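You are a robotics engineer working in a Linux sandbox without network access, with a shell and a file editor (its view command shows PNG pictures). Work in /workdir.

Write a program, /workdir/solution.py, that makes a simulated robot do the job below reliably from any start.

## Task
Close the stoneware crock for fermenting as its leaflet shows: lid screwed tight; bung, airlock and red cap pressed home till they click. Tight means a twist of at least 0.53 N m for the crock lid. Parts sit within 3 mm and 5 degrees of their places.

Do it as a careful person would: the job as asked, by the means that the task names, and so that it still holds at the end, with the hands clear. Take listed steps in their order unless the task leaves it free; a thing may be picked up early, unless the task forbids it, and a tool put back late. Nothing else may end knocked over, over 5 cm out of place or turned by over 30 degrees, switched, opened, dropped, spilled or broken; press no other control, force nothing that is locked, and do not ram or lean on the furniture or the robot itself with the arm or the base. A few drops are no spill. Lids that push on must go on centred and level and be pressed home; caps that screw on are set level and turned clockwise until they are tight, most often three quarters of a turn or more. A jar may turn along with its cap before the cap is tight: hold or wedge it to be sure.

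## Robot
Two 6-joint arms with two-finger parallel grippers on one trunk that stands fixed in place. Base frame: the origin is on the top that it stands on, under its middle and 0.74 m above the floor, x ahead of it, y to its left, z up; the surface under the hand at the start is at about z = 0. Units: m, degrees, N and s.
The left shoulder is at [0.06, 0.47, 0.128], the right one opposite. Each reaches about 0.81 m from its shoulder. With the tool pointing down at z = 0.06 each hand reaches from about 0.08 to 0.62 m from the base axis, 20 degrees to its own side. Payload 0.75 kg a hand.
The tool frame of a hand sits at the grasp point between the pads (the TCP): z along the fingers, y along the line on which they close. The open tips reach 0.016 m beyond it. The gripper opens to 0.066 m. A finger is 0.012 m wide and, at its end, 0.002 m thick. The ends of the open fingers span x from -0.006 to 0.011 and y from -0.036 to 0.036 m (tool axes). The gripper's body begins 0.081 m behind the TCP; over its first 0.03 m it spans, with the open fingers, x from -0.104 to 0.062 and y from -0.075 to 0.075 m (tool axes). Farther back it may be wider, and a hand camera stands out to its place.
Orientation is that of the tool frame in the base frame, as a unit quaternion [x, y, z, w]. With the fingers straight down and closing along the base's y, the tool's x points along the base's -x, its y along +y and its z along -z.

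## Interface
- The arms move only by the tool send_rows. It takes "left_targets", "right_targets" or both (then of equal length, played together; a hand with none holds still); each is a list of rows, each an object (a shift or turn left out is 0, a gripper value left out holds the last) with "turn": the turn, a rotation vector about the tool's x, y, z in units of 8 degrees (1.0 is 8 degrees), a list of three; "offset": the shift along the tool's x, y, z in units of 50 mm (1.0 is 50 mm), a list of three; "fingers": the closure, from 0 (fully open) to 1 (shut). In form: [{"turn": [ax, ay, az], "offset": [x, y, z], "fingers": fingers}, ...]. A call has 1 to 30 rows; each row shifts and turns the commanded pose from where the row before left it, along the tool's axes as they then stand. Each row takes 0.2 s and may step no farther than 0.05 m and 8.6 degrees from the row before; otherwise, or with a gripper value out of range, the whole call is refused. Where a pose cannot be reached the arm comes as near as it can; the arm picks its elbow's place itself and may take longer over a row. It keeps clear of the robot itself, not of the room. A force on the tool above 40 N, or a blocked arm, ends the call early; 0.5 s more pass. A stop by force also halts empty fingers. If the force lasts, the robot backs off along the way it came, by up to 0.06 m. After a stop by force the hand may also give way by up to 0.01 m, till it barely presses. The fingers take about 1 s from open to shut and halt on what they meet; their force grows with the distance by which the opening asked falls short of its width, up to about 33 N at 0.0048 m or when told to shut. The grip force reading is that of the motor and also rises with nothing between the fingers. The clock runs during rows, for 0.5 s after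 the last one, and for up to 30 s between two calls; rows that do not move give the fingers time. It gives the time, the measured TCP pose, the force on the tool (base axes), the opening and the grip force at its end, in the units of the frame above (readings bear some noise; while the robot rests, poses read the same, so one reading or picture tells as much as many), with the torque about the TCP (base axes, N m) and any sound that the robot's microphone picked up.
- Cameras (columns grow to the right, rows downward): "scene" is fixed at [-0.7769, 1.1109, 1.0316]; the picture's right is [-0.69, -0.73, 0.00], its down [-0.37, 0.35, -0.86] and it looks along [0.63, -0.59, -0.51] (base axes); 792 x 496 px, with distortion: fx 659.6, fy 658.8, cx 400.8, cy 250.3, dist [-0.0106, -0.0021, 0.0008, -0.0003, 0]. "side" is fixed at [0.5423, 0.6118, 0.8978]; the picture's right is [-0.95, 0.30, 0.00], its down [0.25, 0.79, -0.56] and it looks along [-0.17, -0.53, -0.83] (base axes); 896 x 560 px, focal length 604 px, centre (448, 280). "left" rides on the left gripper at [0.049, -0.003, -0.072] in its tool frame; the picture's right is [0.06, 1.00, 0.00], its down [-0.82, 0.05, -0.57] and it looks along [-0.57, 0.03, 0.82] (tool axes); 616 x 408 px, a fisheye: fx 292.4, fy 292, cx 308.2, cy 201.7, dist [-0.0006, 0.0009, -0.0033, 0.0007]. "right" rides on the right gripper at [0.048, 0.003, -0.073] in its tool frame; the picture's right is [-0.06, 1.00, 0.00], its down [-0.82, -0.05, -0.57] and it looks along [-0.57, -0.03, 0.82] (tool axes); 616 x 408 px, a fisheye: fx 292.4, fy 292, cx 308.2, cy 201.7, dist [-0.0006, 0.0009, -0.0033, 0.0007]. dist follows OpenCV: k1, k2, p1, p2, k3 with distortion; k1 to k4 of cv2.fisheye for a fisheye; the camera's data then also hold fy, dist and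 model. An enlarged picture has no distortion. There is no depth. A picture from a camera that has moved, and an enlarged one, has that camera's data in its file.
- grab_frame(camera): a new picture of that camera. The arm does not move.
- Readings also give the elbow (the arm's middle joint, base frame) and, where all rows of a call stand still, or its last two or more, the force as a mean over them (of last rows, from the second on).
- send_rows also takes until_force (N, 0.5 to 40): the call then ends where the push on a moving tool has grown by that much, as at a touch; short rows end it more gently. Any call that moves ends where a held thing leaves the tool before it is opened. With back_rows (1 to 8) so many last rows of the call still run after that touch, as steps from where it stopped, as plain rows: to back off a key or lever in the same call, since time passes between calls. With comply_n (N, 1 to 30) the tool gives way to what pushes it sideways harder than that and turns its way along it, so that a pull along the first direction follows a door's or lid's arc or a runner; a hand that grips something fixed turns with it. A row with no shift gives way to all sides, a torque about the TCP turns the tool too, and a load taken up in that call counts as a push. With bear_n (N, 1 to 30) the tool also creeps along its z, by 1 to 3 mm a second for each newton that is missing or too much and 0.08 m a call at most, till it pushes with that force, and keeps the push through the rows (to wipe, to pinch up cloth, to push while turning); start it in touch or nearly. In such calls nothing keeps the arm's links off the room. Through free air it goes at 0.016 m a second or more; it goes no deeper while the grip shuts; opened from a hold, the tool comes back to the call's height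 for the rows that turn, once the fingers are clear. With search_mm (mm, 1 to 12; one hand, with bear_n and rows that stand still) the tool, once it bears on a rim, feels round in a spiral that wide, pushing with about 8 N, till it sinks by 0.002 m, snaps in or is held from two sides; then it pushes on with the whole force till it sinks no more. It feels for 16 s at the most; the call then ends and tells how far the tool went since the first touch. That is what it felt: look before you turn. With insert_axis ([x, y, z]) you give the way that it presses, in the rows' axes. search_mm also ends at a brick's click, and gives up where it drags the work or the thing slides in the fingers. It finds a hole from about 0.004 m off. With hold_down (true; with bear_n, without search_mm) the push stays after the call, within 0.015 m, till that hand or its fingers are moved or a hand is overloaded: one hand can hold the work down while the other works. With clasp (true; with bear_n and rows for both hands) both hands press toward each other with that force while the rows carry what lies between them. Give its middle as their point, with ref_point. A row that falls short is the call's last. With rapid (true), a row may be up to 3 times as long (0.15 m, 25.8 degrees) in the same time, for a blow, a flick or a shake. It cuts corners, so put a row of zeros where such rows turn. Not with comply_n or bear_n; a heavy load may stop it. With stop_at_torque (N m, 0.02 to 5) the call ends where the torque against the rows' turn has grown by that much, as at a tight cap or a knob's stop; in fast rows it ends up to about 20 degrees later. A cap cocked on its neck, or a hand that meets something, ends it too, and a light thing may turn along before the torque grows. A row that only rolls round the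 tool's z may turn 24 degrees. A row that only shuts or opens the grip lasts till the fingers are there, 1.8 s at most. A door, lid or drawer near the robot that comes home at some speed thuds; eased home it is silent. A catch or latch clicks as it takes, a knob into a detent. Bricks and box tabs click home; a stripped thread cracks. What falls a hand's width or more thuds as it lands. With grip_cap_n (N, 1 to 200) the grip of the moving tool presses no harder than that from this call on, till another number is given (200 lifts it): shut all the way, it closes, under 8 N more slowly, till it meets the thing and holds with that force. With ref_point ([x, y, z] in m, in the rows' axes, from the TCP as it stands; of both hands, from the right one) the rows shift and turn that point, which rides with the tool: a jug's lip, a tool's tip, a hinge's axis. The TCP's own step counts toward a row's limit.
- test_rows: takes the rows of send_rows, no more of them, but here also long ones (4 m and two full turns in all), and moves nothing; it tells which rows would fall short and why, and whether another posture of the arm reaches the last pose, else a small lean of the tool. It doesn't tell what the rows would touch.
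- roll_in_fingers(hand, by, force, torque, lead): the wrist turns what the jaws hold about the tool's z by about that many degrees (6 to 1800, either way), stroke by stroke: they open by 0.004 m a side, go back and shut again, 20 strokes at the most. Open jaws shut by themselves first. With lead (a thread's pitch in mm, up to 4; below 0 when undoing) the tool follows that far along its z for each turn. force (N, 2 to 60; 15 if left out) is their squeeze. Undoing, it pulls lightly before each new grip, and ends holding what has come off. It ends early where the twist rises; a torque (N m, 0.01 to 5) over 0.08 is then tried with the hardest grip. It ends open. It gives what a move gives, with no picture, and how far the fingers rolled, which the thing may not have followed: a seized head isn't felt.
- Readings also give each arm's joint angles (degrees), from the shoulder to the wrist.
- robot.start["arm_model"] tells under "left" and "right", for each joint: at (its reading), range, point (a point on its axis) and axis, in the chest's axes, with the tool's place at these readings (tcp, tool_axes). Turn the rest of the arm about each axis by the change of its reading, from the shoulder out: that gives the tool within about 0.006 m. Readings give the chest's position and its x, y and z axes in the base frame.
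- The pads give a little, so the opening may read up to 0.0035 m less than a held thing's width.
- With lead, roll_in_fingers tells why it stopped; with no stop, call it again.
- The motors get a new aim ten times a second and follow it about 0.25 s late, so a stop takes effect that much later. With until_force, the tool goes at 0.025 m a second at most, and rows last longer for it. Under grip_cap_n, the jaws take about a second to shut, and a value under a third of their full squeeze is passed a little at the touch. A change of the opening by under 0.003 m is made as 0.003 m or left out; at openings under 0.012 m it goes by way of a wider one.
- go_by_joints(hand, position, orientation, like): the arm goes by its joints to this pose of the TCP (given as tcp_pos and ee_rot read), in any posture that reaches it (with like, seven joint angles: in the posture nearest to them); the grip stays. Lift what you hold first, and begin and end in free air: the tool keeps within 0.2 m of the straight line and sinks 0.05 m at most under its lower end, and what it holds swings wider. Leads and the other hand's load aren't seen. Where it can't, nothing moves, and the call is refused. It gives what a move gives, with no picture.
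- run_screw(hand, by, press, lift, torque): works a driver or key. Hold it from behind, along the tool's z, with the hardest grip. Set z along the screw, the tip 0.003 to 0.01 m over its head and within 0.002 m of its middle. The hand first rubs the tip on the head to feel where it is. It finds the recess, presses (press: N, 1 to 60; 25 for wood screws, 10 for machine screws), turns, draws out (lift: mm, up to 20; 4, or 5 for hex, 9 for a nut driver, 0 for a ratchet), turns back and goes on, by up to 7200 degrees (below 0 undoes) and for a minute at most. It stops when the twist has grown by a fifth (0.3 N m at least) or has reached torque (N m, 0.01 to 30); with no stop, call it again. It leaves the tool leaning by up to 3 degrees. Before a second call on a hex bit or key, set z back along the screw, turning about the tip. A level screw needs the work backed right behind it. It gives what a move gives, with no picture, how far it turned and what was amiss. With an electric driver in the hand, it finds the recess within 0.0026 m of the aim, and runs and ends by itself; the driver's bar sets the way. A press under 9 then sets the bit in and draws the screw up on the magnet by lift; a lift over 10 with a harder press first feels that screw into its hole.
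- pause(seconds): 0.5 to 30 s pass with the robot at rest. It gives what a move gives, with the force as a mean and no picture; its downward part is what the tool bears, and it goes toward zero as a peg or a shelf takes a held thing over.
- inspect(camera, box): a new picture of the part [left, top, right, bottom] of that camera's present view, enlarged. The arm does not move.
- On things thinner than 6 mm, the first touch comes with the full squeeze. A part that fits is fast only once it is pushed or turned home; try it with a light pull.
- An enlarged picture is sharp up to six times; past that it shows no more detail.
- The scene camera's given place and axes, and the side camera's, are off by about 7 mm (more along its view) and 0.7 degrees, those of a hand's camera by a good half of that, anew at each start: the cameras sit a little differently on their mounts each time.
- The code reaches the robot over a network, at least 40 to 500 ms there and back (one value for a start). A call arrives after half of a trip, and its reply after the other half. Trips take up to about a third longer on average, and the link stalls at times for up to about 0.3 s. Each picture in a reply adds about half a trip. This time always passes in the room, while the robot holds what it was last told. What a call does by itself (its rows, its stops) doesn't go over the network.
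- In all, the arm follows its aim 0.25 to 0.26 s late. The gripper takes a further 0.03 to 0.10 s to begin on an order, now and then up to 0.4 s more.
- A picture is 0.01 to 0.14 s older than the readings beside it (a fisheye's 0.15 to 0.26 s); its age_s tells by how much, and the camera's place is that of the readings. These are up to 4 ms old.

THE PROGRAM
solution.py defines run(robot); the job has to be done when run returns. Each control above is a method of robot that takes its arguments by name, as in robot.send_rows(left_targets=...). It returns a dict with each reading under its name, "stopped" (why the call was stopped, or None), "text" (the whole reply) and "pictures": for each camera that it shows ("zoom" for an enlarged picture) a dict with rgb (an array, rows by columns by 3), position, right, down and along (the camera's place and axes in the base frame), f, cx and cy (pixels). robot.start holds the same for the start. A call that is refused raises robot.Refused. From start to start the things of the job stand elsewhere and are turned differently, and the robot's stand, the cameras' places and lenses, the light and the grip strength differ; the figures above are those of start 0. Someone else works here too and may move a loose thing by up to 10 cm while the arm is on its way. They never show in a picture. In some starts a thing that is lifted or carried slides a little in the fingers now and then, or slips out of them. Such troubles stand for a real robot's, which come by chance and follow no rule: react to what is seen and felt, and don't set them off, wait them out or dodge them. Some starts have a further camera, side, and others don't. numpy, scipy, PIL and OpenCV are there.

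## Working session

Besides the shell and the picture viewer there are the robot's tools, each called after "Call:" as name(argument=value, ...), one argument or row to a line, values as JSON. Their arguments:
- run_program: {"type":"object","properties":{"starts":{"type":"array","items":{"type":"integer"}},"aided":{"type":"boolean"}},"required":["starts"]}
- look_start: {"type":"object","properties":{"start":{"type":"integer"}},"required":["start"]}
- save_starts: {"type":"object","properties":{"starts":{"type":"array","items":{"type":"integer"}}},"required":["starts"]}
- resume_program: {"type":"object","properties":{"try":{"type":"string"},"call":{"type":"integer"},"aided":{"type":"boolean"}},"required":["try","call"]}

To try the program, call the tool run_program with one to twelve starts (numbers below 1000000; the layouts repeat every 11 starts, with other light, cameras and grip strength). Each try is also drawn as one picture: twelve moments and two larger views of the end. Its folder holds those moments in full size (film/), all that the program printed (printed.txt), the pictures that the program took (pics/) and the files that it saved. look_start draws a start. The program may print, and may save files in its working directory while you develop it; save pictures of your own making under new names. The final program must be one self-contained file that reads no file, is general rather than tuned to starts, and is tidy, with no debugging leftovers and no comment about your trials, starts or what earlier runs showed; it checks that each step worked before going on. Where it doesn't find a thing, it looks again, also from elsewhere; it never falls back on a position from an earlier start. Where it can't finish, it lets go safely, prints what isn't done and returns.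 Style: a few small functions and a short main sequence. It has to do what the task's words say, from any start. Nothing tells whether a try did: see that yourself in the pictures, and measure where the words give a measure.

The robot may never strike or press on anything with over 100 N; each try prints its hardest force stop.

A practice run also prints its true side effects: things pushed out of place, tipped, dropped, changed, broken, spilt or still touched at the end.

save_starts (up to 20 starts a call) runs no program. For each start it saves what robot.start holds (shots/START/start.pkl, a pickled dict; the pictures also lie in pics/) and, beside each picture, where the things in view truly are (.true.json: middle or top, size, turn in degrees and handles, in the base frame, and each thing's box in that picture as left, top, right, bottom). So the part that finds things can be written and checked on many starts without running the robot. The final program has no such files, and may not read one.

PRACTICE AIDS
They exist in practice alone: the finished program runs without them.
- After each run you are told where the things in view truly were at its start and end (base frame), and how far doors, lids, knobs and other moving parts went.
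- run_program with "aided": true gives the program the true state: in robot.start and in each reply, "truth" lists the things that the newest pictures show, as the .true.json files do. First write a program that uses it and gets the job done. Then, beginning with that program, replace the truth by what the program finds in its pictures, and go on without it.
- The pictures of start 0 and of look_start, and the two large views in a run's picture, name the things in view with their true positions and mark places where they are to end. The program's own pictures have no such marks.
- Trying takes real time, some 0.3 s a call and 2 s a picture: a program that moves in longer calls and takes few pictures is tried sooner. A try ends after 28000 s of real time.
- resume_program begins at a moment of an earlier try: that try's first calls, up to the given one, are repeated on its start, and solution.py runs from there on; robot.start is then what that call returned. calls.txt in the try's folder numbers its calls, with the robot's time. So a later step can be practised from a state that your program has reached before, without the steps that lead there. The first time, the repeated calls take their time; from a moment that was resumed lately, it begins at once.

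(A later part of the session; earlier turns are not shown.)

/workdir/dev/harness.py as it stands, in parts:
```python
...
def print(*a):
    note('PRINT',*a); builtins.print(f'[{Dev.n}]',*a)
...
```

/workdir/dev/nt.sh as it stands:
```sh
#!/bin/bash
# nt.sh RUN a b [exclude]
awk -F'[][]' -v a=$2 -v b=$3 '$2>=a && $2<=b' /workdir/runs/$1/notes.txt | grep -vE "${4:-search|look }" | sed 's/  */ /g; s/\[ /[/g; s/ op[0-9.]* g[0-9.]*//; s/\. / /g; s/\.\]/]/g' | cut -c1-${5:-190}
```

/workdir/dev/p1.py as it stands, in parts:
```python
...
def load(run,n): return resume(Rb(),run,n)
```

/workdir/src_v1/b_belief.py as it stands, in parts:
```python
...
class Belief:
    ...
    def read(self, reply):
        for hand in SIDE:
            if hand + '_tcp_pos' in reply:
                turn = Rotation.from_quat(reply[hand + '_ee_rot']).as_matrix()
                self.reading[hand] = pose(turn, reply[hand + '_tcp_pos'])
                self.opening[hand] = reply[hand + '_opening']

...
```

```bash
cd /workdir; cat src/g_*.py src/h_*.py
```

```text
# ---------------------------------------------------------------- taking and placing

# Where the fingertips take a part (height on it, offset from its axis) and how wide it is there. Its seat above
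# the crock's foot, how high over the seat it begins to go in, and how far down it is led. All in mm.
Job = namedtuple('Job', 'height offset width seat entry led')
JOBS = {name: Job(*np.array(job) * MM) for name, job in {
    'weight': (19, 0, 21.8, 122, 40, 2.5),
    'seal': (2.5, 48.5, 9, 158, 4, 2.5),
    'lid': (27, 0, 39.6, 153, 9, 3),
    'bung': (19, 0, 29.1, 178.4, 14, 9),
    'airlock': (42, 0, 34.6, 185, 19, 14),
    'float': (24.5, 0, 22.7, 213.5, 46, 31),
    'cap': (4.5, 0, 41.6, 250, 10, 6),
}.items()}
# How far a part may be seen off its seat: sideways and in height (mm), and in lean (degrees).
ASKEW = {'weight': (2.7, 5, 4), 'seal': (2.5, 1.7, 2), 'lid': (2.7, 2, 2.5), 'float': (6, 6, 8)}
CLICKING = ('bung', 'airlock', 'cap')
ROOM = 20 * MM      # how much wider than a part the fingers open
ASTRAY = 50         # mm: how far off a thing may be that is not seen in its place
Grip = namedtuple('Grip', 'worth hand take give origin stop')


def seat(cell, name):
    return cell.frame('crock') @ shift(z=JOBS[name].seat)


def holds(height, offset, tilt):
    """The tool in a part's frame, for each way round its axis. Tilted fingers take less deep a hold."""
    height += 5 * MM * abs(np.sin(tilt)) * (1 if abs(tilt) < 120 * DEG else -1)
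    return spin(2, YAWS) @ shift(0, offset, height) @ pointing(0, tilt) @ inv(TIP)


def comfort(cell, hand, name, T, touching):
    """How well the hand can come down to each of the poses T, with a straight wrist and level fingers preferred."""
    worth = np.min([ease(cell.belief, hand, up(z, T), JOBS[name].width + ROOM, touching) for z in (0, .05)], 0)
    roll = abs(T[:, 2, 1])
    return np.where((worth > 0) & (roll < .4), worth - .15 * norm(joints(hand, T)[:, [3, 5]], axis=1) - roll, -np.inf)


def plan_grip(cell, name, origin, goal, whim=0.):
    """The hand, and its poses on the part at both ends, that make moving it easiest; whim varies that."""
    job, grips, liking = JOBS[name], [], whim * RANDOM.random(len(YAWS))
    tilts = [tilt for tilt in np.arange(-135, 136, 5) * DEG
             if abs(abs(tilt) - lean_of(origin)) < 49 * DEG and abs(tilt) < lean_of(goal) + 96 * DEG]
    for hand, tilt, offset in product(SIDE, tilts, {job.offset, -job.offset}):
        H = holds(job.height, offset, tilt)
        take = comfort(cell, hand, name, origin @ H, tuple(SHAPES) if cell.belief.parent[name] else (name,)) - liking
        give = comfort(cell, hand, name, goal @ H, tuple(SHAPES))
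        worth = min(take.max(), give.max()) + .1 * (take.max() + give.max()) - .5 * abs(tilt)
        grips.append(Grip(worth, hand, H[take.argmax()], H[give.argmax()], origin, None))
    return best(grips)


def plan_stopover(cell, name):
    """For a part that lies awkwardly: a grip to lay it on a free place, from where it can be taken to its seat."""
    free = [other for other in ('weight', 'lid') if cell.belief.parent.get(other) == 'crock'] + [name]
    stops = np.concatenate([cell.homes[other] @ resting_poses(name, lean) for other in free for lean in LEANS[name]])
    grips = []
    for stop in RANDOM.permutation(stops)[:60]:
        first = plan_grip(cell, name, cell.frame(name), stop)
        second = first and plan_grip(cell, name, stop, seat(cell, name))
        if second:
            grips.append(first._replace(worth=min(first.worth, second.worth), stop=stop))
    if not grips:
        raise Trouble(f'no hand can take the {name}')
    return best(grips)


def gripping(cell, hand, name):
    width = JOBS[name].width
    return .5 * width < cell.belief.opening[hand] < width + 4 * MM and cell.felt[hand + '_grasp_force'] > 8


def grasp(cell, hand, name, hold):
    """Comes down on a part, watching it on the way, and closes the fingers with the tool at hold in its frame."""
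    loose = cell.belief.parent[name] or name
    cell.handled.add(name)
    cell.fingers(hand, JOBS[name].width + ROOM)
    cell.travel(hand, up(.055, cell.frame(name) @ hold))
    for height, closely in ((.025, False), (.008, True)):
        cell.belief.doubt(loose, sliding(cell.frame(loose), 2, 2))
        seen = cell.look(hand, cell.skin(name) if closely else None)
        if seen[name] is False and not any(seen[other] for other in seen if cell.belief.parent[other] == loose):
            cell.belief.doubt(loose, sliding(cell.frame(loose), ASTRAY, 0))
            raise Trouble(f'the {name} is not where it was')
        cell.settle(hand, up(height, cell.frame(name) @ hold), ROUGH, 2)
    goal = cell.frame(name) @ hold
    cell.settle(hand, goal, spread(1.2, (1, 1, 3)))
    if not cell.near(hand, goal, spread((4, 4, 4.5), 5)):
        raise Trouble(f'the fingers did not get down to the {name}')
    cell.fingers(hand, 0)
    if not gripping(cell, hand, name):
        raise Trouble(f'the fingers missed the {name}')


def take(cell, name, grip):
    grasp(cell, grip.hand, name, grip.take)
    cell.belief.put(name, cell.frame(name), grip.hand, spread(1.5, (3, 3, 0)))
    cell.grip = grip
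    cell.lift(grip.hand, .05)
    cell.look(grip.hand)


def aim(cell, name, grip, height):
    """The tool pose that has the held part upright at that height over its seat, however it lies in the fingers."""
    in_hand, wanted = inv(cell.frame(grip.hand)) @ cell.frame(name), up(height, seat(cell, name))
    planned = wanted @ grip.give @ in_hand
    lean = np.cross(planned[:3, 2], wanted[:3, 2])
    upright = step(np.r_[0, 0, 0, unit(lean) * np.arccos(min(1, planned[:3, 2] @ wanted[:3, 2]))]) @ planned
    return pose(upright[:3, :3], wanted[:3, 3]) @ inv(in_hand)


def measure(cell, name, around=None):
    """Looks with both hands at a part and at what it goes on. Tells whether each of them was seen."""
    looks = [cell.look(hand, around) for hand in SIDE]
    base = [other for other, parent in cell.belief.parent.items() if parent == 'crock' and other != name] + ['crock']
    return any(look[name] for look in looks), any(look[other] for look in looks for other in base)


def align(cell, name, grip):
    """Carries the part over its seat and lines it up there, with the other hand's camera looking from the side."""
    hand, entry = grip.hand, JOBS[name].entry
    cell.travel(hand, aim(cell, name, grip, entry + .025))
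    watch(cell, OTHER[hand], up(entry, seat(cell, name))[:3, 3], .25, (55, 65, 75), cell.frame(hand)[:3, 1])
    cell.belief.doubt('crock', sliding(cell.frame('crock'), 3, 0))
    cell.belief.doubt(name, spread(2, (4, 4, 0)))
    if not measure(cell, name)[1]:
        cell.belief.doubt('crock', sliding(cell.frame('crock'), ASTRAY, 0))
        measure(cell, name)
        cell.travel(hand, aim(cell, name, grip, entry + .025))
    for _ in range(4):
        cell.settle(hand, aim(cell, name, grip, entry + 7 * MM))
        cell.belief.doubt(name, spread(1, (2, 2, 0)))
        seen = measure(cell, name, np.r_[cell.skin(name), cell.skin(name) - [0, 0, .02]])
        if not gripping(cell, hand, name) or not all(seen):
            raise Trouble(f'the {name} was not seen over the crock')
        if cell.near(hand, aim(cell, name, grip, entry + 7 * MM), spread((2, 2, 5), (2, 2, 10))):
            return
    raise Trouble(f'the {name} does not come into line')


def lower(cell, name, grip):
    """Leads the part down by short steps. One that its seat does not guide ends up centred with care."""
    job = JOBS[name]
    for height in np.linspace(job.entry + 3 * MM, job.led, 2 + int((job.entry - job.led) / (6 * MM))):
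        guided = height < job.entry and name in ('lid', *CLICKING)
        tries = 2 if guided else 9 if height == job.led else 4
        cell.settle(grip.hand, aim(cell, name, grip, height), spread((.7, .7, 2), (.7, .7, 6)), tries)
    if not cell.near(grip.hand, aim(cell, name, grip, job.led), spread((5, 5, 8), 10)):
        raise Trouble(f'the {name} does not go in')


def clicked(cell, name):
    """Whether the part and all under it were heard to click home, and none to pop out again."""
    return name in CLICKING[:max(cell.snaps - cell.pops, 0)]


def bear_down(cell, hand, goal, most, enough):
    """Presses harder and harder, up to that force or until it is enough, keeping the tool straight over the goal."""
    for _ in range(16):
        force = cell.felt[hand + '_wrist_force']
        if enough() or force[2] > most or norm(force) > 36:
            break
        cell.push(hand, [up(-cell.miss(hand, cell.frame(hand), goal)[2], goal)], 4 if norm(force) < 24 else 2)


def let_go(cell, hand, name):
    cell.relax(hand)
    cell.fingers(hand, JOBS[name].width + ROOM)
    cell.lift(hand, .055)


def seated(cell, name, height):
    off = between(cell.frame('crock') @ shift(z=height), cell.frame(name))
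    allowed = np.array(ASKEW.get(name, (3, 3, 4))) * [MM, MM, DEG]
    return (np.array([norm(off[:2]), abs(off[2]), lean_of(cell.frame(name))]) < allowed).all()


def set_down(cell, name, tool):
    """Lays the held part on the table with the tool at that pose."""
    hand = cell.grip.hand
    cell.travel(hand, up(.05, tool))
    cell.settle(hand, up(8 * MM, tool), ROUGH, 2)
    cell.settle(hand, tool, ROUGH, 3)
    cell.belief.put(name, cell.frame(name), None, spread(3, 3))
    let_go(cell, hand, name)


def place(cell, name, grip):
    """Sets the held part on its seat and lets go. Bung and airlock are pressed in first."""
    hand = grip.hand
    align(cell, name, grip)
    lower(cell, name, grip)
    if name in ('lid', 'bung', 'airlock'):
        cell.glide(hand, aim(cell, name, grip, 0))
        bear_down(cell, hand, aim(cell, name, grip, 0), 35, lambda: name == 'lid' or clicked(cell, name))
        if not cell.near(hand, aim(cell, name, grip, 0), spread((5, 5, 6), 8)):
            raise Trouble(f'the {name} does not go down')
    leeway = spread(.3, (.3, .3, 0)) if clicked(cell, name) else spread(2.5, (3, 3, 0))
    cell.belief.put(name, seat(cell, name), 'crock', leeway)
    cell.belief.doubt('crock', sliding(cell.frame('crock'), 2, 0))
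    let_go(cell, hand, name)


def check_seat(cell, name):
    """Looks at a part on the crock, if need be from other sides too, and tells whether it sits right."""
    for attempt in range(3):
        if attempt:
            hand = list(SIDE)[attempt % 2]
            rest(cell, OTHER[hand])
            watch(cell, hand, cell.skin(name).mean(0), .2, (25, 35, 45))
            cell.belief.doubt(name, spread(2, (3, 3, 0)))
        seen = measure(cell, name, cell.skin(name))[0]
        if clicked(cell, name) or seen and seated(cell, name, JOBS[name].seat):
            return True
    if not seen:
        cell.belief.parent.pop(name)
    return False


def put_on(cell, name, attempt):
    """Gets a part to its seat from wherever it is: on the table, in a hand or askew on the crock."""
    if cell.belief.parent.get(name) not in SIDE:
        if cell.belief.parent.get(name) == 'crock' and check_seat(cell, name):
            return
        if cell.belief.parent.get(name) != 'crock':
            find(cell, name)
        grip = plan_grip(cell, name, cell.frame(name), seat(cell, name), whim=.2 * attempt)
        take(cell, name, grip or plan_stopover(cell, name))
    if cell.grip.stop is not None:
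        set_down(cell, name, cell.grip.stop @ cell.grip.give)
        raise Trouble(f'the {name} lay awkwardly and has to be taken anew')
    place(cell, name, cell.grip)
    if not check_seat(cell, name):
        raise Trouble(f'the {name} does not sit right')


# ---------------------------------------------------------------- pressing home

Hold = namedtuple('Hold', 'worth hand tool stroke')


def best_hold(cell, name, options):
    """The hand and the pose on a part of the crock that is easiest to take, of options (poses, drawback)."""
    choices = []
    for hand, (H, drawback) in product(SIDE, options):
        worth = comfort(cell, hand, name, cell.frame(name) @ H, tuple(SHAPES)) - drawback + .1 * RANDOM.random(len(H))
        choices.append(Hold(worth.max(), hand, H[worth.argmax()], 0))
    if not best(choices):
        raise Trouble(f'no hand can get at the {name}')
    return best(choices)[1:3]


def press_cap(cell):
    """Presses on the cap's middle with the shut fingertips. Held flat, they do not jerk sideways as it snaps."""
    options = []
    for tilt in np.array([-60, -50, -40, 40, 50, 60]) * DEG:
        corner = shift(*FINGER_EDGES[0, int(tilt < 0)] * [1, 0, 1])
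        H = spin(2, YAWS) @ shift(z=PROFILE['cap'][:, 1].max()) @ pointing(0, tilt) @ inv(corner)
        options.append((H, -2 * abs(tilt)))
    hand, hold = best_hold(cell, 'cap', options)
    cell.fingers(hand, 0)
    cell.travel(hand, up(.03, cell.frame('cap') @ hold))
    for height in (12 * MM, 6 * MM):
        cell.look(hand, cell.skin('cap'))
        cell.settle(hand, up(height, cell.frame('cap') @ hold), ROUGH, 3)
    cell.glide(hand, up(cell.miss(hand, cell.frame(hand), cell.frame('cap') @ hold)[2] - MM, cell.frame(hand)))
    snaps = cell.snaps
    bear_down(cell, hand, cell.frame(hand), 25, lambda: cell.snaps > snaps)
    cell.relax(hand)
    cell.lift(hand, .04)
    rest(cell, hand)


def press_by(cell, part, name):
    """Takes hold of the bung or the airlock where it sits, and presses until all up to the named part has clicked."""
    tilts = np.array(range(0, 31, 5) if part == 'bung' else range(60, 96, 5)) * DEG
    hand, hold = best_hold(cell, part, [(holds(JOBS[part].height, 0, tilt), .5 * abs(tilt))
                                        for tilt in {*tilts, *-tilts}])
    grasp(cell, hand, part, hold)
    bear_down(cell, hand, cell.frame(hand), 35, partial(clicked, cell, name))
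    let_go(cell, hand, part)


def press_home(cell, name, attempt):
    """Sees to it that the part, and all under it, has clicked."""
    if name == 'cap' and not clicked(cell, name):
        press_cap(cell)
    if not clicked(cell, name):
        press_by(cell, 'bung' if name == 'bung' else 'airlock', name)
    if not clicked(cell, name):
        raise Trouble(f'the {name} has not clicked')


# ---------------------------------------------------------------- screwing the lid

LID_TIGHT_AT, THREAD_PITCH = 148 * MM, 5 * MM
FIRM, TIGHT = .8, .66      # N m as read, with the joints' friction in it: the twist aimed at, and the least that does


def plan_stroke(cell):
    """The hand, its pose on the lid's knob and the angle for a long and easy clockwise stroke."""
    lid, strokes = cell.frame('lid'), []
    for hand, tilt in product(SIDE, np.arange(-25, 26, 5) * DEG):
        H = holds(24 * MM, 0, tilt) @ shift(1.5 * MM)
        worth = np.min([ease(cell.belief, hand, up(z, lid @ H), .06, tuple(SHAPES)) for z in (0, .05)], 0)
        for count in (6, 9, 13):
            least = np.min([np.roll(worth, k) for k in range(count + 1)], 0)
            if least.max() > 0:
                strokes.append(Hold(least.max() + .04 * count - abs(tilt), hand, H[least.argmax()], count * YAWS[1]))
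    if not strokes:
        raise Trouble('no hand can turn the lid')
    return best(strokes)[1:]


def turn_lid(cell, hand, angle, **options):
    """Turns the gripped lid clockwise. Gives the angle reached and whether the torque ended the turn."""
    axis, tool = shift(*cell.frame('lid')[:3, 3]), cell.frame(hand)
    path = axis @ spin(2, -np.linspace(0, angle, 2 + int(angle / (5 * DEG)))[1:]) @ inv(axis) @ tool
    stopped = cell.push(hand, path, 0, 8 * DEG, **options)
    return between(cell.frame(hand) @ inv(tool), np.eye(4))[5], stopped


def tighten(cell, hand):
    """Bears down, so that the crock stands fast, and turns on by small steps until the twist is there."""
    cell.push(hand, [cell.frame(hand)], 22)
    twists = []
    while len(twists) < 3 or max(twists) < FIRM and len(twists) < 16:
        turn_lid(cell, hand, 2 * DEG)
        twists.append(cell.felt[hand + '_torque'][2])
    return max(twists)


def screw_lid(cell, attempt):
    hand, hold, stroke = plan_stroke(cell)
    for _ in range(int(600 * DEG / stroke)):
        grasp(cell, hand, 'lid', hold)
        cell.push(hand, [cell.frame(hand)], 18)
        angle, stopped = turn_lid(cell, hand, stroke, stop_at_torque=.4)
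        twist = tighten(cell, hand) if stopped else 0
        lower_by = shift(z=-THREAD_PITCH * angle / (2 * np.pi))
        cell.belief.put('lid', cell.frame('lid') @ lower_by, 'crock', spread(.5, (.5, .5, 0)))
        let_go(cell, hand, 'lid')
        if stopped:
            break
    watch(cell, OTHER[hand], cell.frame('lid')[:3, 3], .25, (55, 65, 75))
    cell.belief.doubt('crock', sliding(cell.frame('crock'), 4, 0))
    cell.belief.doubt('lid', spread((0, 0, 1.5), (1, 1, 0)))
    measure(cell, 'lid')
    if twist < TIGHT - .02 * attempt or not seated(cell, 'lid', LID_TIGHT_AT):
        raise Trouble('the lid is not tight')
    cell.belief.put('lid', cell.frame('crock') @ shift(z=LID_TIGHT_AT), 'crock', spread(.3, (.2, .2, 0)))


# ---------------------------------------------------------------- the job

def back_off(cell):
    """Gets both hands out of whatever they are in. What is still in the fingers stays there."""
    for hand in SIDE:
        cell.relax(hand)
        name = cell.held(hand)
        if name and not gripping(cell, hand, name):
            if norm((cell.frame(name) - seat(cell, name))[:2, 3]) < .03:
                cell.belief.put(name, seat(cell, name), 'crock', spread(4, (5, 5, 0)))
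            else:
                cell.belief.put(name, cell.frame(name), None, spread(ASTRAY, 0))
        if not cell.held(hand):
            cell.fingers(hand, cell.belief.opening[hand] + 12 * MM)
        if cell.frame(hand)[2, 3] < .28:
            cell.lift(hand, .05)
    rest(cell, *[hand for hand in SIDE if not cell.held(hand)])


def persist(cell, task, *arguments, tries=6):
    """Does a step, and after trouble backs off and does it again. The hands end at rest."""
    for attempt in range(tries):
        try:
            if attempt:
                back_off(cell)
            task(cell, *arguments, attempt)
            return rest(cell, *SIDE)
        except Trouble as trouble:
            print(f'Trouble: {trouble}.')
    raise Trouble('it failed again and again')


def put_back(cell, attempt):
    """Sets down what a hand still holds, where it was taken."""
    back_off(cell)
    for name in filter(None, map(cell.held, SIDE)):
        set_down(cell, name, cell.grip.origin @ cell.grip.take)


def run(robot):
    cell = Cell(robot)
    steps = [('finding the parts', get_bearings),
             ('weight in', put_on, 'weight'),
             ('seal on', put_on, 'seal'),
             ('lid on', put_on, 'lid'), ('lid tight', screw_lid),
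             ('bung in', put_on, 'bung'), ('bung home', press_home, 'bung'),
             ('airlock in', put_on, 'airlock'), ('airlock home', press_home, 'airlock'),
             ('float in', put_on, 'float'),
             ('cap on', put_on, 'cap'), ('cap home', press_home, 'cap')]
    try:
        while steps:
            persist(cell, *steps[0][1:])
            steps.pop(0)
        print('The crock is closed.')
    except Trouble:
        print('Not done:', ', '.join(step[0] for step in steps))
        with suppress(Trouble):
            persist(cell, put_back, tries=2)
```

```bash
cd /workdir; cat dev/dbg.py dev/harness.py; cat dev/e21.py; ls runs/036_start30 | head -30; grep -n "^\[4[2-9][0-9]\]" runs/036_start30/calls.txt | head -3; sed -n 425,470p runs/036_start30/calls.txt | cut -c1-200
```

```text
TRUE={'crock':'stoneware crock','weight':'glass weight','seal':'rubber seal','lid':'crock lid','bung':'rubber bung','airlock':'airlock','float':'airlock float','cap':'airlock cap'}
def true_pose(tr,name):
    t=tr[TRUE[name]]; c=np.array(t['centre']); h=PROFILE[name][:,1].max()
    if abs(t.get('tilt',0) or 0)>45: return shift(*c)@spin(2,t['yaw']*DEG)@spin(1,np.pi/2)@shift(z=-h/2)
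    if c[2]<.1: c[2]=h/2+(.012 if name=='seal' else 0)
    return shift(*c)@shift(z=-h/2)
def overlay(belief,view,names=None,gain=1.25):
    im=(255*np.clip(view.rgb[:,:,::-1]/255*gain,0,1)**.75).astype(np.uint8).copy()
    im[cv2.morphologyEx(view.free,cv2.MORPH_GRADIENT,np.ones((2,2),np.uint8))>0]=(255,200,0)
    for name in names or belief.parent:
        M=inv(belief.camera(view.hand))@belief.frame(name); X,_=visible_outline(belief,view,name,M)
        for p in view.project(carry(M,X)): cv2.circle(im,tuple(int(v) for v in np.round(p*16)),13,(255,0,255),-1,cv2.LINE_AA,4)
    return im

import pickle, time as _time, traceback, builtins
np.set_printoptions(suppress=True,linewidth=170,precision=1)
class Dev:
    notes=''; log=[]; truth={}; n=0; last={}; cell=None; t0=_time.time(); lines=[]; fit=None
def note(*a):
    Dev.lines.append(f'[{Dev.n}] '+' '.join(str(x) for x in a))
def print(*a):
    note('PRINT',*a); builtins.print(f'[{Dev.n}]',*a)
def _strip(r):
    r=dict(r)
    if r.get('pictures'): r['pictures']={k:{a:b for a,b in p.items() if a!='rgb'} for k,p in r['pictures'].items()}
    return r
_init=Cell.__init__
def _i(s,robot):
    _init(s,robot); Dev.cell=s; Dev.log=[('start',{},_strip(robot.start))]; Dev.last.update(robot.start)
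    Dev.truth.update({t['name']:t for t in robot.start.get('truth',[])})
Cell.__init__=_i
_call=Cell.call
def _c(s,control,**kw):
    r=_call(s,control,**kw); Dev.n+=1; rr=_strip(r); rr['n']=Dev.n; Dev.log.append((control,kw,rr)); Dev.last.update(r)
    for t in r.get('truth',[]):
        old=Dev.truth.get(t['name'])
        if old and t['name'] in TRUE.values() and old['centre'][2]<.12 and norm(np.array(old['centre'])-t['centre'])>.004:
            n=[k for k in TRUE if TRUE[k]==t['name']][0]
            if s.belief.parent.get(n) not in SIDE: note('MOVED',n,old['centre'],'->',t['centre'],'tilt',t.get('tilt'))
        Dev.truth[t['name']]=t
    if r['stopped']: note('stopped:',r['stopped'])
    if r.get('heard'): note('heard:',r['heard'])
    return r
Cell.call=_c
_view=Cell.view
def _v(s,hand,around=None):
    Dev.view=_view(s,hand,around); Dev.notes=''
    b=s.belief; Dev.log[-1][2]['belief']=pickle.dumps({k:getattr(b,k) for k in vars(b)})
    return Dev.view
Cell.view=_v
_match=match
def match(belief,view,name,M,S):
    f=_match(belief,view,name,M,S); Dev.fit=f; return f
_fit=fit_part
def fit_part(belief,view,name,*a,**k):
    Dev.fit=None; ok=_fit(belief,view,name,*a,**k)
    if Dev.fit is not None: Dev.notes+=f' {name}{"" if ok else "!"}:{Dev.fit.share:.2f}'
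    return ok
_look=Cell.look
def _l(s,hand,around=None):
    r=_look(s,hand,around); note(f'   look {hand}{"" if around is None else " zoom"}',Dev.notes)
    cv2.imwrite(f'o{Dev.n:03d}.jpg',overlay(s.belief,Dev.view)); return r
Cell.look=_l
_search=search
def search(belief,view,name,lean):
    fs=_search(belief,view,name,lean); f=best(fs)
    if f and f.worth>.2:
        T=f.pose@step(f.fit.step)@shift(z=PROFILE[name][:,1].max()/2); t=Dev.truth.get(TRUE[name])
        note(f'   search {name} {lean} {view.hand} {"wide" if view.picture.get("model")=="fisheye" else "zoom"} {f.worth:.2f} share {f.fit.share:.2f} at {T[:3,3]*1000} axis {T[:3,2]}',t and f"off {(T[:3,3]-t['centre'])*1000} axis.true {T[:3,2]@true_pose(Dev.truth,name)[:3,2]:.1f}")
    return fs
def tilt_of(T): return np.degrees(T[:2,2])
def fm(h): return f"F{np.array(Dev.last[h+'_wrist_force'])} M{np.array(Dev.last[h+'_torque'])*100} op{Dev.last[h+'_opening']*1000:.1f} g{Dev.last[h+'_grasp_force']}"
def tr(*names):
    if TRUE['crock'] not in Dev.truth: return ''
    k=np.array(Dev.truth[TRUE['crock']]['centre'])*[1,1,0]
    return ' '.join(f"{n}{(np.array(Dev.truth[TRUE[n]]['centre'])-k*(n!='crock'))*1000} t{Dev.truth[TRUE[n]]['tilt']} y{Dev.truth[TRUE[n]]['yaw']:.0f}" for n in names if TRUE[n] in Dev.truth)
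def stack():
    if TRUE['crock'] not in Dev.truth: return ''
    T=Dev.truth; k=np.array(T[TRUE['crock']]['centre'])*[1,1,0]
    return ' '.join(f"{n[0]}{np.round((np.array(T[TRUE[n]]['centre'])-k*(n!='crock'))*1000).astype(int).tolist()}t{T[TRUE[n]]['tilt']}".replace(' ','') for n in ('crock','bung','airlock','cap') if TRUE[n] in T and T[TRUE[n]]['centre'][2]>.08)
def bel(n):
    c=Dev.cell
    if n not in c.belief.parent: return f'{n} lost'
    T=c.frame(n)@shift(z=PROFILE[n][:,1].max()/2); return f"bel{(T[:3,3]-c.frame('crock')[:3,3])*1000} tilt{tilt_of(T)} | true {tr(n)}"
def _wrap(fn,say):
    f=globals()[fn]
    def g(*a,**k):
        r=f(*a,**k); note(fn,say(r,*a,**k)); return r
    globals()[fn]=g
_take=take
def take(c,n,r):
    note('plan_grip',f"===== {n} {r.hand} tilt {np.degrees(np.arctan2(-r.take[2,0],-r.take[2,2])):.0f} worth {r.worth:.2f}",'' if r.stop is None else f'STOP {r.stop[:3,3]*1000} axis {r.stop[:3,2]}'); return _take(c,n,r)
_route=route
def route(b,h,goal):
    e=clearance(b,h,joints(h,goal)[None],b.opening[h])[0]
    if e<0: note('TIGHT GOAL',h,round(e*1000,1))
    return _route(b,h,goal)
_wrap('set_down',lambda r,c,n,T: f"{tr(n)}")
_wrap('grasp',lambda r,c,h,n,H: f"{n} miss{c.miss(h,c.frame(h),c.frame(n)@H)/spread(1,1)} {fm(h)}")
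_wrap('take',lambda r,c,n,g: f"{bel(n)} {fm(g.hand)}")
_wrap('align',lambda r,c,n,g: f"{bel(n)} {fm(g.hand)}")
_wrap('lower',lambda r,c,n,g: f"{bel(n)} {fm(g.hand)}")
_wrap('let_go',lambda r,c,h,n: f"{tr(n,'crock')} {fm(h)}")
_wrap('seated',lambda r,c,n,z: f"{r} {bel(n)}")
_wrap('turn_lid',lambda r,c,h,*a,**k: f"{r[0]/DEG:.0f} {r[1]} {tr('lid','crock')} {fm(h)}")
_push=Cell.push
def _p(s,h,path,f,*a,**k):
    r=_push(s,h,path,f,*a,**k); n=s.held(h)
    if f: note(f'push {f:.0f}',f'off{s.miss(h,path[-1],s.frame(h))/spread(1,1)}',fm(h),stack())
    return r
Cell.push=_p
_relax=Cell.relax
def _r(s,h):
    w=s.strain[h]/DEG; _relax(s,h); n=s.held(h)
    if w.any(): note('relax',w,fm(h),stack())
Cell.relax=_r
def save():
    pickle.dump(Dev.log,open('log.pkl','wb')); open('notes.txt','w').write('\n'.join(Dev.lines)+f'\nreal {_time.time()-Dev.t0:.0f} s, cpu {_time.process_time():.0f} s\n')
def resume(robot,run,n):
    log=pickle.load(open(f'/workdir/runs/{run}/log.pkl','rb')); first=log[0][2]
    class R:
        def __getattr__(s,k): return getattr(robot,k)
    r=R(); r.start=dict(first); r.start['pictures']={k:dict(p,rgb=np.zeros((408,616,3),np.uint8)) for k,p in first['pictures'].items()}
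    cell=Cell(r)
    for _,_,rep in log[1:n+1]:
        if 'belief' in rep:
            for k,v in pickle.loads(rep['belief']).items(): setattr(cell.belief,k,v)
        hd=str(rep.get('heard')); cell.snaps+=hd.count('snap'); cell.pops+=hd.count('pop'); cell.belief.read(rep); cell.felt={**cell.felt,**rep}; Dev.last.update(rep); Dev.truth.update({t['name']:t for t in rep.get('truth',[])})
    Dev.log=log[:n+1]; Dev.n=n
    for k in SHAPES:
        t=next((t for _,_,rep in log for t in rep.get('truth',[]) if t['name']==TRUE[k]),None)
        if t: cell.homes[k]=shift(*t['centre'][:2])
    return cell
main=run
def run(robot):
    try: main(robot)
    finally: save()
RUN,CALL='029_start30',38
def displace(cell,dx,dy):
    b=cell.belief; b.anchor['crock']=shift(dx,dy)@b.anchor['crock']; note('DISPLACED',dx,dy)
_lower=lower; once=set()
def lower(cell,name,grip):
    if name in ('weight','lid','cap','airlock') and name not in once:
        once.add(name); h=grip.hand; cell.robot.send_rows(**{h+'_targets':[{'fingers':1-(JOBS[name].width+.012)/OPEN},{},{}]}); Dev.n+=1; Dev.log.append(Dev.log[-1]); cell.call('pause',seconds=1); raise Trouble('test drop')
    _lower(cell,name,grip)
def main(robot):
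    cell=resume(robot,RUN,CALL)
    for k,task in enumerate(((put_on,'weight'),(put_on,'seal'),(put_on,'lid'),(screw_lid,),(put_on,'bung'),(press_home,'bung'),(put_on,'airlock'),(press_home,'airlock'),(put_on,'float'),(put_on,'cap'),(press_home,'cap'))):
        if k in (1,4,8): displace(cell,*[(.05,-.06),(-.04,.08),(.0,.07)][k//4])
        persist(cell,*task)
calls.txt
film
film.png
log.pkl
notes.txt
o047.jpg
o050.jpg
o056.jpg
o060.jpg
o061.jpg
o066.jpg
o067.jpg
o075.jpg
o076.jpg
o079.jpg
o080.jpg
o091.jpg
o094.jpg
o100.jpg
o104.jpg
o105.jpg
o106.jpg
o107.jpg
o113.jpg
o114.jpg
o125.jpg
o126.jpg
o137.jpg
o140.jpg
o146.jpg
425 703.9 s send_rows
426 704.9 s send_rows
427 706.1 s send_rows
428 707.2 s pause
429 707.4 s inspect
430 708.1 s inspect
431 709.8 s send_rows
432 711.0 s send_rows
433 712.0 s send_rows
434 713.0 s send_rows
435 714.2 s send_rows
436 715.2 s send_rows
437 716.2 s send_rows
438 717.2 s send_rows
439 718.2 s send_rows
440 723.5 s send_rows
441 725.1 s send_rows
442 726.3 s send_rows
443 727.5 s send_rows
444 732.7 s send_rows
445 733.8 s pause
446 733.9 s grab_frame
447 734.6 s grab_frame
448 736.1 s send_rows
449 737.1 s send_rows
450 738.1 s send_rows
451 739.1 s send_rows
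452 740.2 s pause
453 740.3 s inspect
454 741.1 s inspect
455 742.8 s send_rows
456 743.8 s send_rows
457 744.8 s send_rows
458 746.0 s send_rows
459 747.0 s send_rows
460 748.1 s send_rows
461 749.1 s send_rows
462 750.1 s send_rows
463 751.1 s send_rows
464 756.2 s send_rows
465 757.4 s send_rows
466 758.8 s send_rows
467 762.9 s send_rows
468 764.0 s pause
469 764.0 s grab_frame
470 764.7 s grab_frame
```

```bash
cd /workdir; cat > /tmp/q.py <<'E'
import pickle,sys,numpy as np
np.set_printoptions(suppress=True,precision=1,linewidth=170)
log=pickle.load(open(f'runs/{sys.argv[1]}/log.pkl','rb'))
a,b=int(sys.argv[2]),int(sys.argv[3]); h=sys.argv[4]; nm=sys.argv[5]
for c,kw,r in log[a:b+1]:
    t={x['name']:x for x in r.get('truth',[])}
    s=''
    if nm in t and 'stoneware crock' in t: s=f"{(np.array(t[nm]['centre'])-np.array(t['stoneware crock']['centre'])*[1,1,0])*1000} t{t[nm]['tilt']}"
    print(r.get('n'),c,np.array(r.get(h+'_tcp_pos',[0]))*1000,r.get(h+'_wrist_force'),r.get(h+'_joint angles'),s)
E
python3 /tmp/q.py 036_start30 424 466 left 'airlock float'; dev/nt.sh 036_start30 380 396 xxx 170; dev/nt.sh 036_start30 525 560 xxx 170
```

```text
424 send_rows [312.   48.7 315.7] [-4.0, 5.0, -4.5] [59.6, 36.4, 0.0, 16.8, -1.4, 119.7, 12.7] [ -1.   1. 288.] t1
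425 send_rows [313.4  46.1 312.4] [1.4, -2.3, 2.7] [59.7, 36.5, 0.0, 17.5, -1.5, 118.8, 12.5] [  1.  -2. 285.] t1
426 send_rows [313.3  46.  312.2] [0.9, -2.2, 2.9] [59.7, 36.5, 0.0, 17.6, -1.5, 118.8, 12.5] [  1.  -2. 284.] t1
427 send_rows [311.3  48.4 313.7] [-3.7, 6.6, -3.5] [59.7, 36.8, 0.0, 16.5, -1.4, 120.1, 12.5] [ -1.   1. 286.] t1
428 pause [311.4  48.1 314. ] [-2.7, 5.4, -3.1] [59.7, 37.4, 0.0, 15.2, -1.4, 120.7, 12.5] [ -1.   1. 286.] t1
429 inspect [0] None None [ -1.   1. 286.] t1
430 inspect [0] None None [ -1.   0. 286.] t1
431 send_rows [316.4  41.7 301.9] [4.1, -5.8, 8.8] [59.7, 37.2, 0.0, 18.5, -1.7, 117.8, 12.8] [  3.  -6. 274.] t1
432 send_rows [313.5  46.5 312.6] [5.4, -7.7, 4.1] [59.7, 37.0, 0.0, 16.4, -1.7, 119.5, 13.6] [  1.  -1. 285.] t0
433 send_rows [313.4  46.6 312.1] [4.6, -7.7, 4.1] [59.7, 36.9, 0.0, 16.6, -1.7, 119.5, 13.3] [  1.  -1. 285.] t1
434 send_rows [314.5  45.1 310.3] [5.5, -7.6, 3.3] [59.7, 36.9, 0.0, 17.1, -1.7, 118.9, 13.3] [  2.  -3. 283.] t0
435 send_rows [314.6  44.6 307.3] [3.3, -6.1, 2.0] [59.7, 36.3, 0.0, 18.9, -1.7, 117.9, 14.1] [  2.  -3. 280.] t1
436 send_rows [315.   44.2 306.5] [-2.0, 1.9, -3.8] [59.7, 36.3, 0.0, 19.2, -1.7, 117.8, 14.0] [  2.  -3. 279.] t1
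437 send_rows [316.   42.6 302. ] [4.8, -8.9, 6.6] [59.7, 36.3, 0.0, 20.1, -1.7, 117.2, 14.3] [  3.  -5. 274.] t1
438 send_rows [315.2  43.7 301.8] [4.8, -8.3, 10.2] [59.7, 35.7, 0.0, 21.2, -1.7, 116.8, 14.9] [  2.  -4. 274.] t1
439 send_rows [315.7  42.7 301.7] [3.4, -5.5, 9.4] [59.7, 35.5, 0.0, 21.7, -1.7, 116.2, 14.7] [  3.  -5. 274.] t1
440 send_rows [315.7  42.7 301.7] [2.0, -3.1, 6.1] [59.7, 35.4, 0.0, 21.9, -1.6, 116.1, 14.7] [  3.  -5. 274.] t0
441 send_rows [310.8  49.8 316.3] [-1.9, 4.6, -1.8] [59.7, 37.7, 0.0, 14.1, -1.6, 121.6, 11.7] [ -2.   2. 289.] t1
442 send_rows [312.   48.9 316.6] [0.7, -1.7, 1.2] [59.8, 37.6, 0.0, 14.3, -1.9, 121.1, 12.0] [ -1.   1. 289.] t0
443 send_rows [311.2  49.3 320.3] [0.8, -0.9, -3.0] [59.7, 37.1, 0.0, 14.3, -1.7, 120.8, 12.0] [ -1.   1. 293.] t1
444 send_rows [310.6  50.3 324.1] [0.1, -1.2, -1.9] [59.7, 37.2, 0.0, 13.3, -1.6, 121.3, 12.1] [ -2.   2. 297.] t1
445 pause [310.6  50.4 324.4] [0.1, -0.7, -1.8] [59.7, 37.2, 0.0, 13.3, -1.6, 121.3, 12.1] [ -2.   2. 297.] t1
446 grab_frame [0] None None [ -2.   2. 297.] t1
447 grab_frame [0] None None [ -2.   2. 297.] t1
448 send_rows [310.8  49.6 318.7] [1.2, -1.4, 1.9] [59.7, 36.9, 0.0, 15.1, -1.7, 120.7, 12.8] [ -2.   2. 291.] t0
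449 send_rows [312.2  47.8 313.4] [-4.4, 6.3, -2.9] [59.8, 37.0, 0.0, 16.3, -1.7, 120.0, 12.8] [ -1.   0. 286.] t0
450 send_rows [312.7  47.2 312.1] [-2.9, 4.9, -2.4] [59.8, 37.1, 0.0, 16.3, -1.7, 120.0, 12.8] [  0.   0. 285.] t0
451 send_rows [312.7  47.3 312. ] [-2.3, 3.4, -1.5] [59.8, 37.1, 0.0, 16.2, -1.7, 120.0, 12.4] [  0.   0. 285.] t1
452 pause [312.8  47.2 311.9] [-2.3, 2.6, -0.9] [59.7, 37.1, 0.0, 16.2, -1.7, 120.0, 12.4] [  0.   0. 284.] t1
453 inspect [0] None None [  0.   0. 284.] t1
454 inspect [0] None None [  0.   0. 284.] t1
455 send_rows [314.5  46.1 304.9] [-4.2, 7.5, -4.0] [59.8, 37.6, 0.0, 16.8, -2.1, 119.8, 13.6] [  2.  -1. 278.] t1
456 send_rows [313.5  47.3 313.1] [-1.5, 3.2, -0.1] [59.8, 38.9, 0.0, 12.4, -2.0, 121.8, 14.0] [  1.   0. 286.] t0
457 send_rows [313.6  46.1 306.7] [-0.3, 2.4, -0.1] [59.8, 39.5, 0.0, 12.7, -1.9, 122.0, 14.9] [  0.  -1. 279.] t1
458 send_rows [313.2  45.4 307. ] [-1.1, 1.1, 0.7] [59.8, 39.7, 0.0, 12.4, -1.7, 122.1, 12.9] [  0.  -2. 279.] t1
459 send_rows [315.   45.2 307. ] [-0.4, 0.5, 1.3] [59.8, 39.5, 0.0, 12.7, -2.2, 121.6, 14.3] [  2.  -2. 279.] t1
460 send_rows [315.5  43.4 306.7] [-0.3, 0.1, 1.6] [59.8, 39.3, 0.0, 13.1, -2.1, 120.9, 14.7] [  3.  -4. 279.] t0
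461 send_rows [315.7  42.9 301.6] [1.2, -4.0, 13.3] [59.8, 38.1, 0.0, 16.8, -2.0, 119.2, 14.4] [  3.  -5. 274.] t0
462 send_rows [315.4  43.1 301.6] [-2.9, 5.0, 2.5] [59.8, 39.3, 0.0, 14.4, -1.9, 120.6, 14.3] [  3.  -4. 274.] t1
463 send_rows [315.5  42.7 301.6] [-4.1, 6.1, 9.9] [59.9, 39.6, 0.0, 13.8, -2.2, 120.9, 14.4] [  3.  -5. 274.] t1
464 send_rows [316.4  41.3 301.6] [-2.2, 4.0, 12.5] [59.9, 39.5, 0.0, 13.9, -2.3, 120.4, 14.4] [  4.  -6. 274.] t1
465 send_rows [314.8  48.6 302.5] [-1.5, 0.3, -1.9] [59.4, 39.8, 0.0, 13.0, -1.6, 122.8, 12.3] [  2.   1. 275.] t3
466 send_rows [311.   52.  314.8] [1.5, -3.0, -1.3] [59.5, 36.1, 0.0, 17.5, -1.4, 120.3, 11.6] [ -1.   3. 287.] t5
[381] search float 0 left wide 0.90 share 0.92 at [157.7 140 15.3] axis [-0 0 1] off [-0.3 0 0.3] axis.true 1.0
[382] search float 0 left zoom 0.87 share 0.92 at [158.3 140.3 15.2] axis [-0 -0 1] off [0.3 0.3 0.2] axis.true 1.0
[383] plan_grip ===== float left tilt 10 worth 1.06 
[387] look left crock!:0.10 float:0.80
[390] look left zoom float:0.85
[393] grasp float miss[-0 -0 0.6 -0 0.4 -0 ] F[-0.1 0.9 6.9] M[-5 4 -1]
[396] look left float:0.98
[396] take bel[-153.9 23.9 60.2] tilt[0.5 -0.8] | true float[-155 95 62] t1 y23 F[-0.1 -2.1 -5.9] M[-17 -9 -3]
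[525] look right zoom lid:0.55 bung:0.79 airlock:0.62 float:0.88
[525] align bel[-0.8 -1.1 282.1] tilt[-0.2 -0.6] | true float[0 -1 284] t1 y35 F[8 -14.6 8 ] M[11 16 -3]
[535] lower bel[-1.2 0.8 260.8] tilt[-0.5 -0.2] | true float[-1 0 262] t0 y37 F[7.7 -15.6 8.5] M[14 4 4]
[537] let_go float[-1 0 228] t0 y37 crock[312 46 81] t0 y-91 F[-3.6 5.2 -2.6] M[-16 -2 -3]
[539] look left zoom lid:0.79 bung!:0.46 airlock:0.77 float!:0.47
[540] look right zoom lid:0.69 bung:0.64 airlock:0.55 float:0.68
[540] seated True bel[1.2 2.6 224.1] tilt[0.3 0.2] | true float[-1 0 228] t0 y37
```

```bash
cd /workdir; grep -h "MOVED" runs/0{25,28,29,34}_*/notes.txt | cut -c1-120 | awk '{print $3}' | sort | uniq -c; grep "MOVED" runs/0{25,28,29,34}_*/notes.txt | cut -c1-140 | head -70
```

```text
      4 airlock
      1 bung
      1 cap
      5 crock
      5 float
      8 lid
     11 seal
      6 weight
runs/025_start11/notes.txt:[111] MOVED seal [0.443, 0.199, 0.015] -> [0.441, 0.203, 0.015] tilt 0
runs/025_start12/notes.txt:[356] MOVED float [0.131, 0.2, 0.015] -> [0.102, 0.137, 0.015] tilt 0
runs/025_start16/notes.txt:[46] MOVED weight [0.245, 0.245, 0.017] -> [0.287, 0.276, 0.017] tilt 0
runs/025_start16/notes.txt:[309] MOVED crock [0.408, 0.007, 0.081] -> [0.404, 0.005, 0.081] tilt 0
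runs/025_start17/notes.txt:[131] MOVED seal [0.342, 0.248, 0.015] -> [0.344, 0.252, 0.015] tilt 1
runs/028_start18/notes.txt:[135] MOVED lid [0.501, -0.158, 0.022] -> [0.546, -0.182, 0.022] tilt 0
runs/028_start18/notes.txt:[136] MOVED lid [0.546, -0.182, 0.022] -> [0.57, -0.195, 0.022] tilt 0
runs/028_start20/notes.txt:[149] MOVED lid [0.419, -0.212, 0.022] -> [0.463, -0.177, 0.022] tilt 0
runs/028_start20/notes.txt:[150] MOVED lid [0.463, -0.177, 0.022] -> [0.469, -0.171, 0.022] tilt 0
runs/028_start21/notes.txt:[70] MOVED weight [0.398, -0.048, 0.017] -> [0.354, -0.03, 0.017] tilt 0
runs/028_start21/notes.txt:[71] MOVED weight [0.354, -0.03, 0.017] -> [0.323, -0.018, 0.017] tilt 0
runs/028_start21/notes.txt:[148] MOVED seal [0.392, 0.105, 0.015] -> [0.389, 0.108, 0.015] tilt 0
runs/028_start26/notes.txt:[116] MOVED seal [0.396, 0.204, 0.015] -> [0.392, 0.208, 0.015] tilt 0
runs/029_start28/notes.txt:[120] MOVED seal [0.342, 0.248, 0.015] -> [0.345, 0.253, 0.015] tilt 0
runs/029_start28/notes.txt:[235] MOVED crock [0.451, -0.082, 0.081] -> [0.453, -0.086, 0.081] tilt 0
runs/029_start29/notes.txt:[131] MOVED lid [0.501, -0.158, 0.022] -> [0.53, -0.218, 0.022] tilt 0
runs/029_start29/notes.txt:[132] MOVED lid [0.53, -0.218, 0.022] -> [0.543, -0.243, 0.022] tilt 0
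runs/029_start33/notes.txt:[133] MOVED seal [0.443, 0.199, 0.015] -> [0.437, 0.201, 0.015] tilt 0
runs/029_start34/notes.txt:[166] MOVED lid [0.557, -0.197, 0.022] -> [0.538, -0.252, 0.022] tilt 0
runs/029_start35/notes.txt:[345] MOVED float [0.269, 0.236, 0.015] -> [0.209, 0.232, 0.015] tilt 0
runs/029_start35/notes.txt:[346] MOVED float [0.209, 0.232, 0.015] -> [0.192, 0.231, 0.015] tilt 0
runs/029_start36/notes.txt:[313] MOVED airlock [0.446, -0.174, 0.017] -> [0.402, -0.24, 0.018] tilt 90
runs/029_start36/notes.txt:[314] MOVED airlock [0.402, -0.24, 0.018] -> [0.395, -0.249, 0.018] tilt 90
runs/029_start37/notes.txt:[43] MOVED weight [0.233, 0.141, 0.017] -> [0.184, 0.165, 0.017] tilt 0
runs/029_start37/notes.txt:[357] MOVED crock [0.252, -0.05, 0.081] -> [0.229, -0.093, 0.098] tilt 30
runs/029_start37/notes.txt:[357] MOVED airlock [0.201, -0.159, 0.018] -> [0.194, -0.162, 0.017] tilt 90
runs/029_start37/notes.txt:[359] MOVED crock [0.229, -0.093, 0.098] -> [0.222, -0.093, 0.097] tilt 24
runs/029_start37/notes.txt:[359] MOVED airlock [0.194, -0.162, 0.017] -> [0.19, -0.171, 0.017] tilt 91
runs/029_start37/notes.txt:[360] MOVED crock [0.222, -0.093, 0.097] -> [0.239, -0.058, 0.082] tilt 1
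runs/029_start38/notes.txt:[107] MOVED seal [0.43, 0.213, 0.015] -> [0.427, 0.217, 0.015] tilt 0
runs/029_start38/notes.txt:[314] MOVED bung [0.219, -0.034, 0.013] -> [0.221, -0.038, 0.014] tilt 4
runs/029_start39/notes.txt:[116] MOVED seal [0.342, 0.248, 0.015] -> [0.344, 0.253, 0.015] tilt 0
runs/034_start44/notes.txt:[125] MOVED seal [0.443, 0.199, 0.015] -> [0.434, 0.204, 0.017] tilt 3
runs/034_start47/notes.txt:[160] MOVED lid [0.567, -0.032, 0.022] -> [0.573, -0.091, 0.022] tilt 0
runs/034_start48/notes.txt:[122] MOVED seal [0.396, 0.204, 0.015] -> [0.392, 0.208, 0.015] tilt 1
runs/034_start49/notes.txt:[45] MOVED weight [0.245, 0.245, 0.017] -> [0.28, 0.289, 0.017] tilt 0
runs/034_start49/notes.txt:[46] MOVED weight [0.28, 0.289, 0.017] -> [0.3, 0.314, 0.017] tilt 0
runs/034_start49/notes.txt:[134] MOVED float [0.251, 0.126, 0.015] -> [0.247, 0.134, 0.015] tilt 0
runs/034_start49/notes.txt:[158] MOVED float [0.247, 0.134, 0.015] -> [0.225, 0.148, 0.015] tilt 0
runs/034_start50/notes.txt:[117] MOVED seal [0.342, 0.248, 0.015] -> [0.344, 0.253, 0.015] tilt 0
runs/034_start51/notes.txt:[428] MOVED cap [0.378, -0.326, 0.006] -> [0.403, -0.405, 0.006] tilt 0
```

```bash
cd /workdir; cat src/*.py > /tmp/final.py; awk 'length>120{print FILENAME": "FNR}' src/*.py; python3 - <<'E'
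import ast,re,collections
src=open('/tmp/final.py').read(); t=ast.parse(src)
names=[]
for n in ast.walk(t):
    if isinstance(n,(ast.FunctionDef,ast.ClassDef)): names.append(n.name)
for n in t.body:
    if isinstance(n,ast.Assign):
        for x in n.targets:
            names+= [m.id for m in ast.walk(x) if isinstance(m,ast.Name)]
    if isinstance(n,(ast.Import,ast.ImportFrom)): names+=[a.asname or a.name for a in n.names]
for nm in names:
    c=len(re.findall(r'\b'+nm+r'\b',src))
    if c<2: print('unused',nm)
print([k for k,v in collections.Counter(names).items() if v>1])
for f in ast.walk(t):
    if isinstance(f,ast.FunctionDef):
        used={m.id for m in ast.walk(f) if isinstance(m,ast.Name) and isinstance(m.ctx,ast.Load)}
        st={m.id for m in ast.walk(f) if isinstance(m,ast.Name) and isinstance(m.ctx,ast.Store)}|{a.arg for a in f.args.args}
        u=st-used-{'_','self'}
        if u: print(f.name,'unused locals',u)
        if f.end_lineno-f.lineno>24: print(f.name,'long',f.end_lineno-f.lineno)
E
python3 -m pyflakes /tmp/final.py 2>&1 | head
```

```text
['__init__']
outline long 28
press_home unused locals {'attempt'}
put_back unused locals {'attempt'}
python3.13: No module named pyflakes
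```

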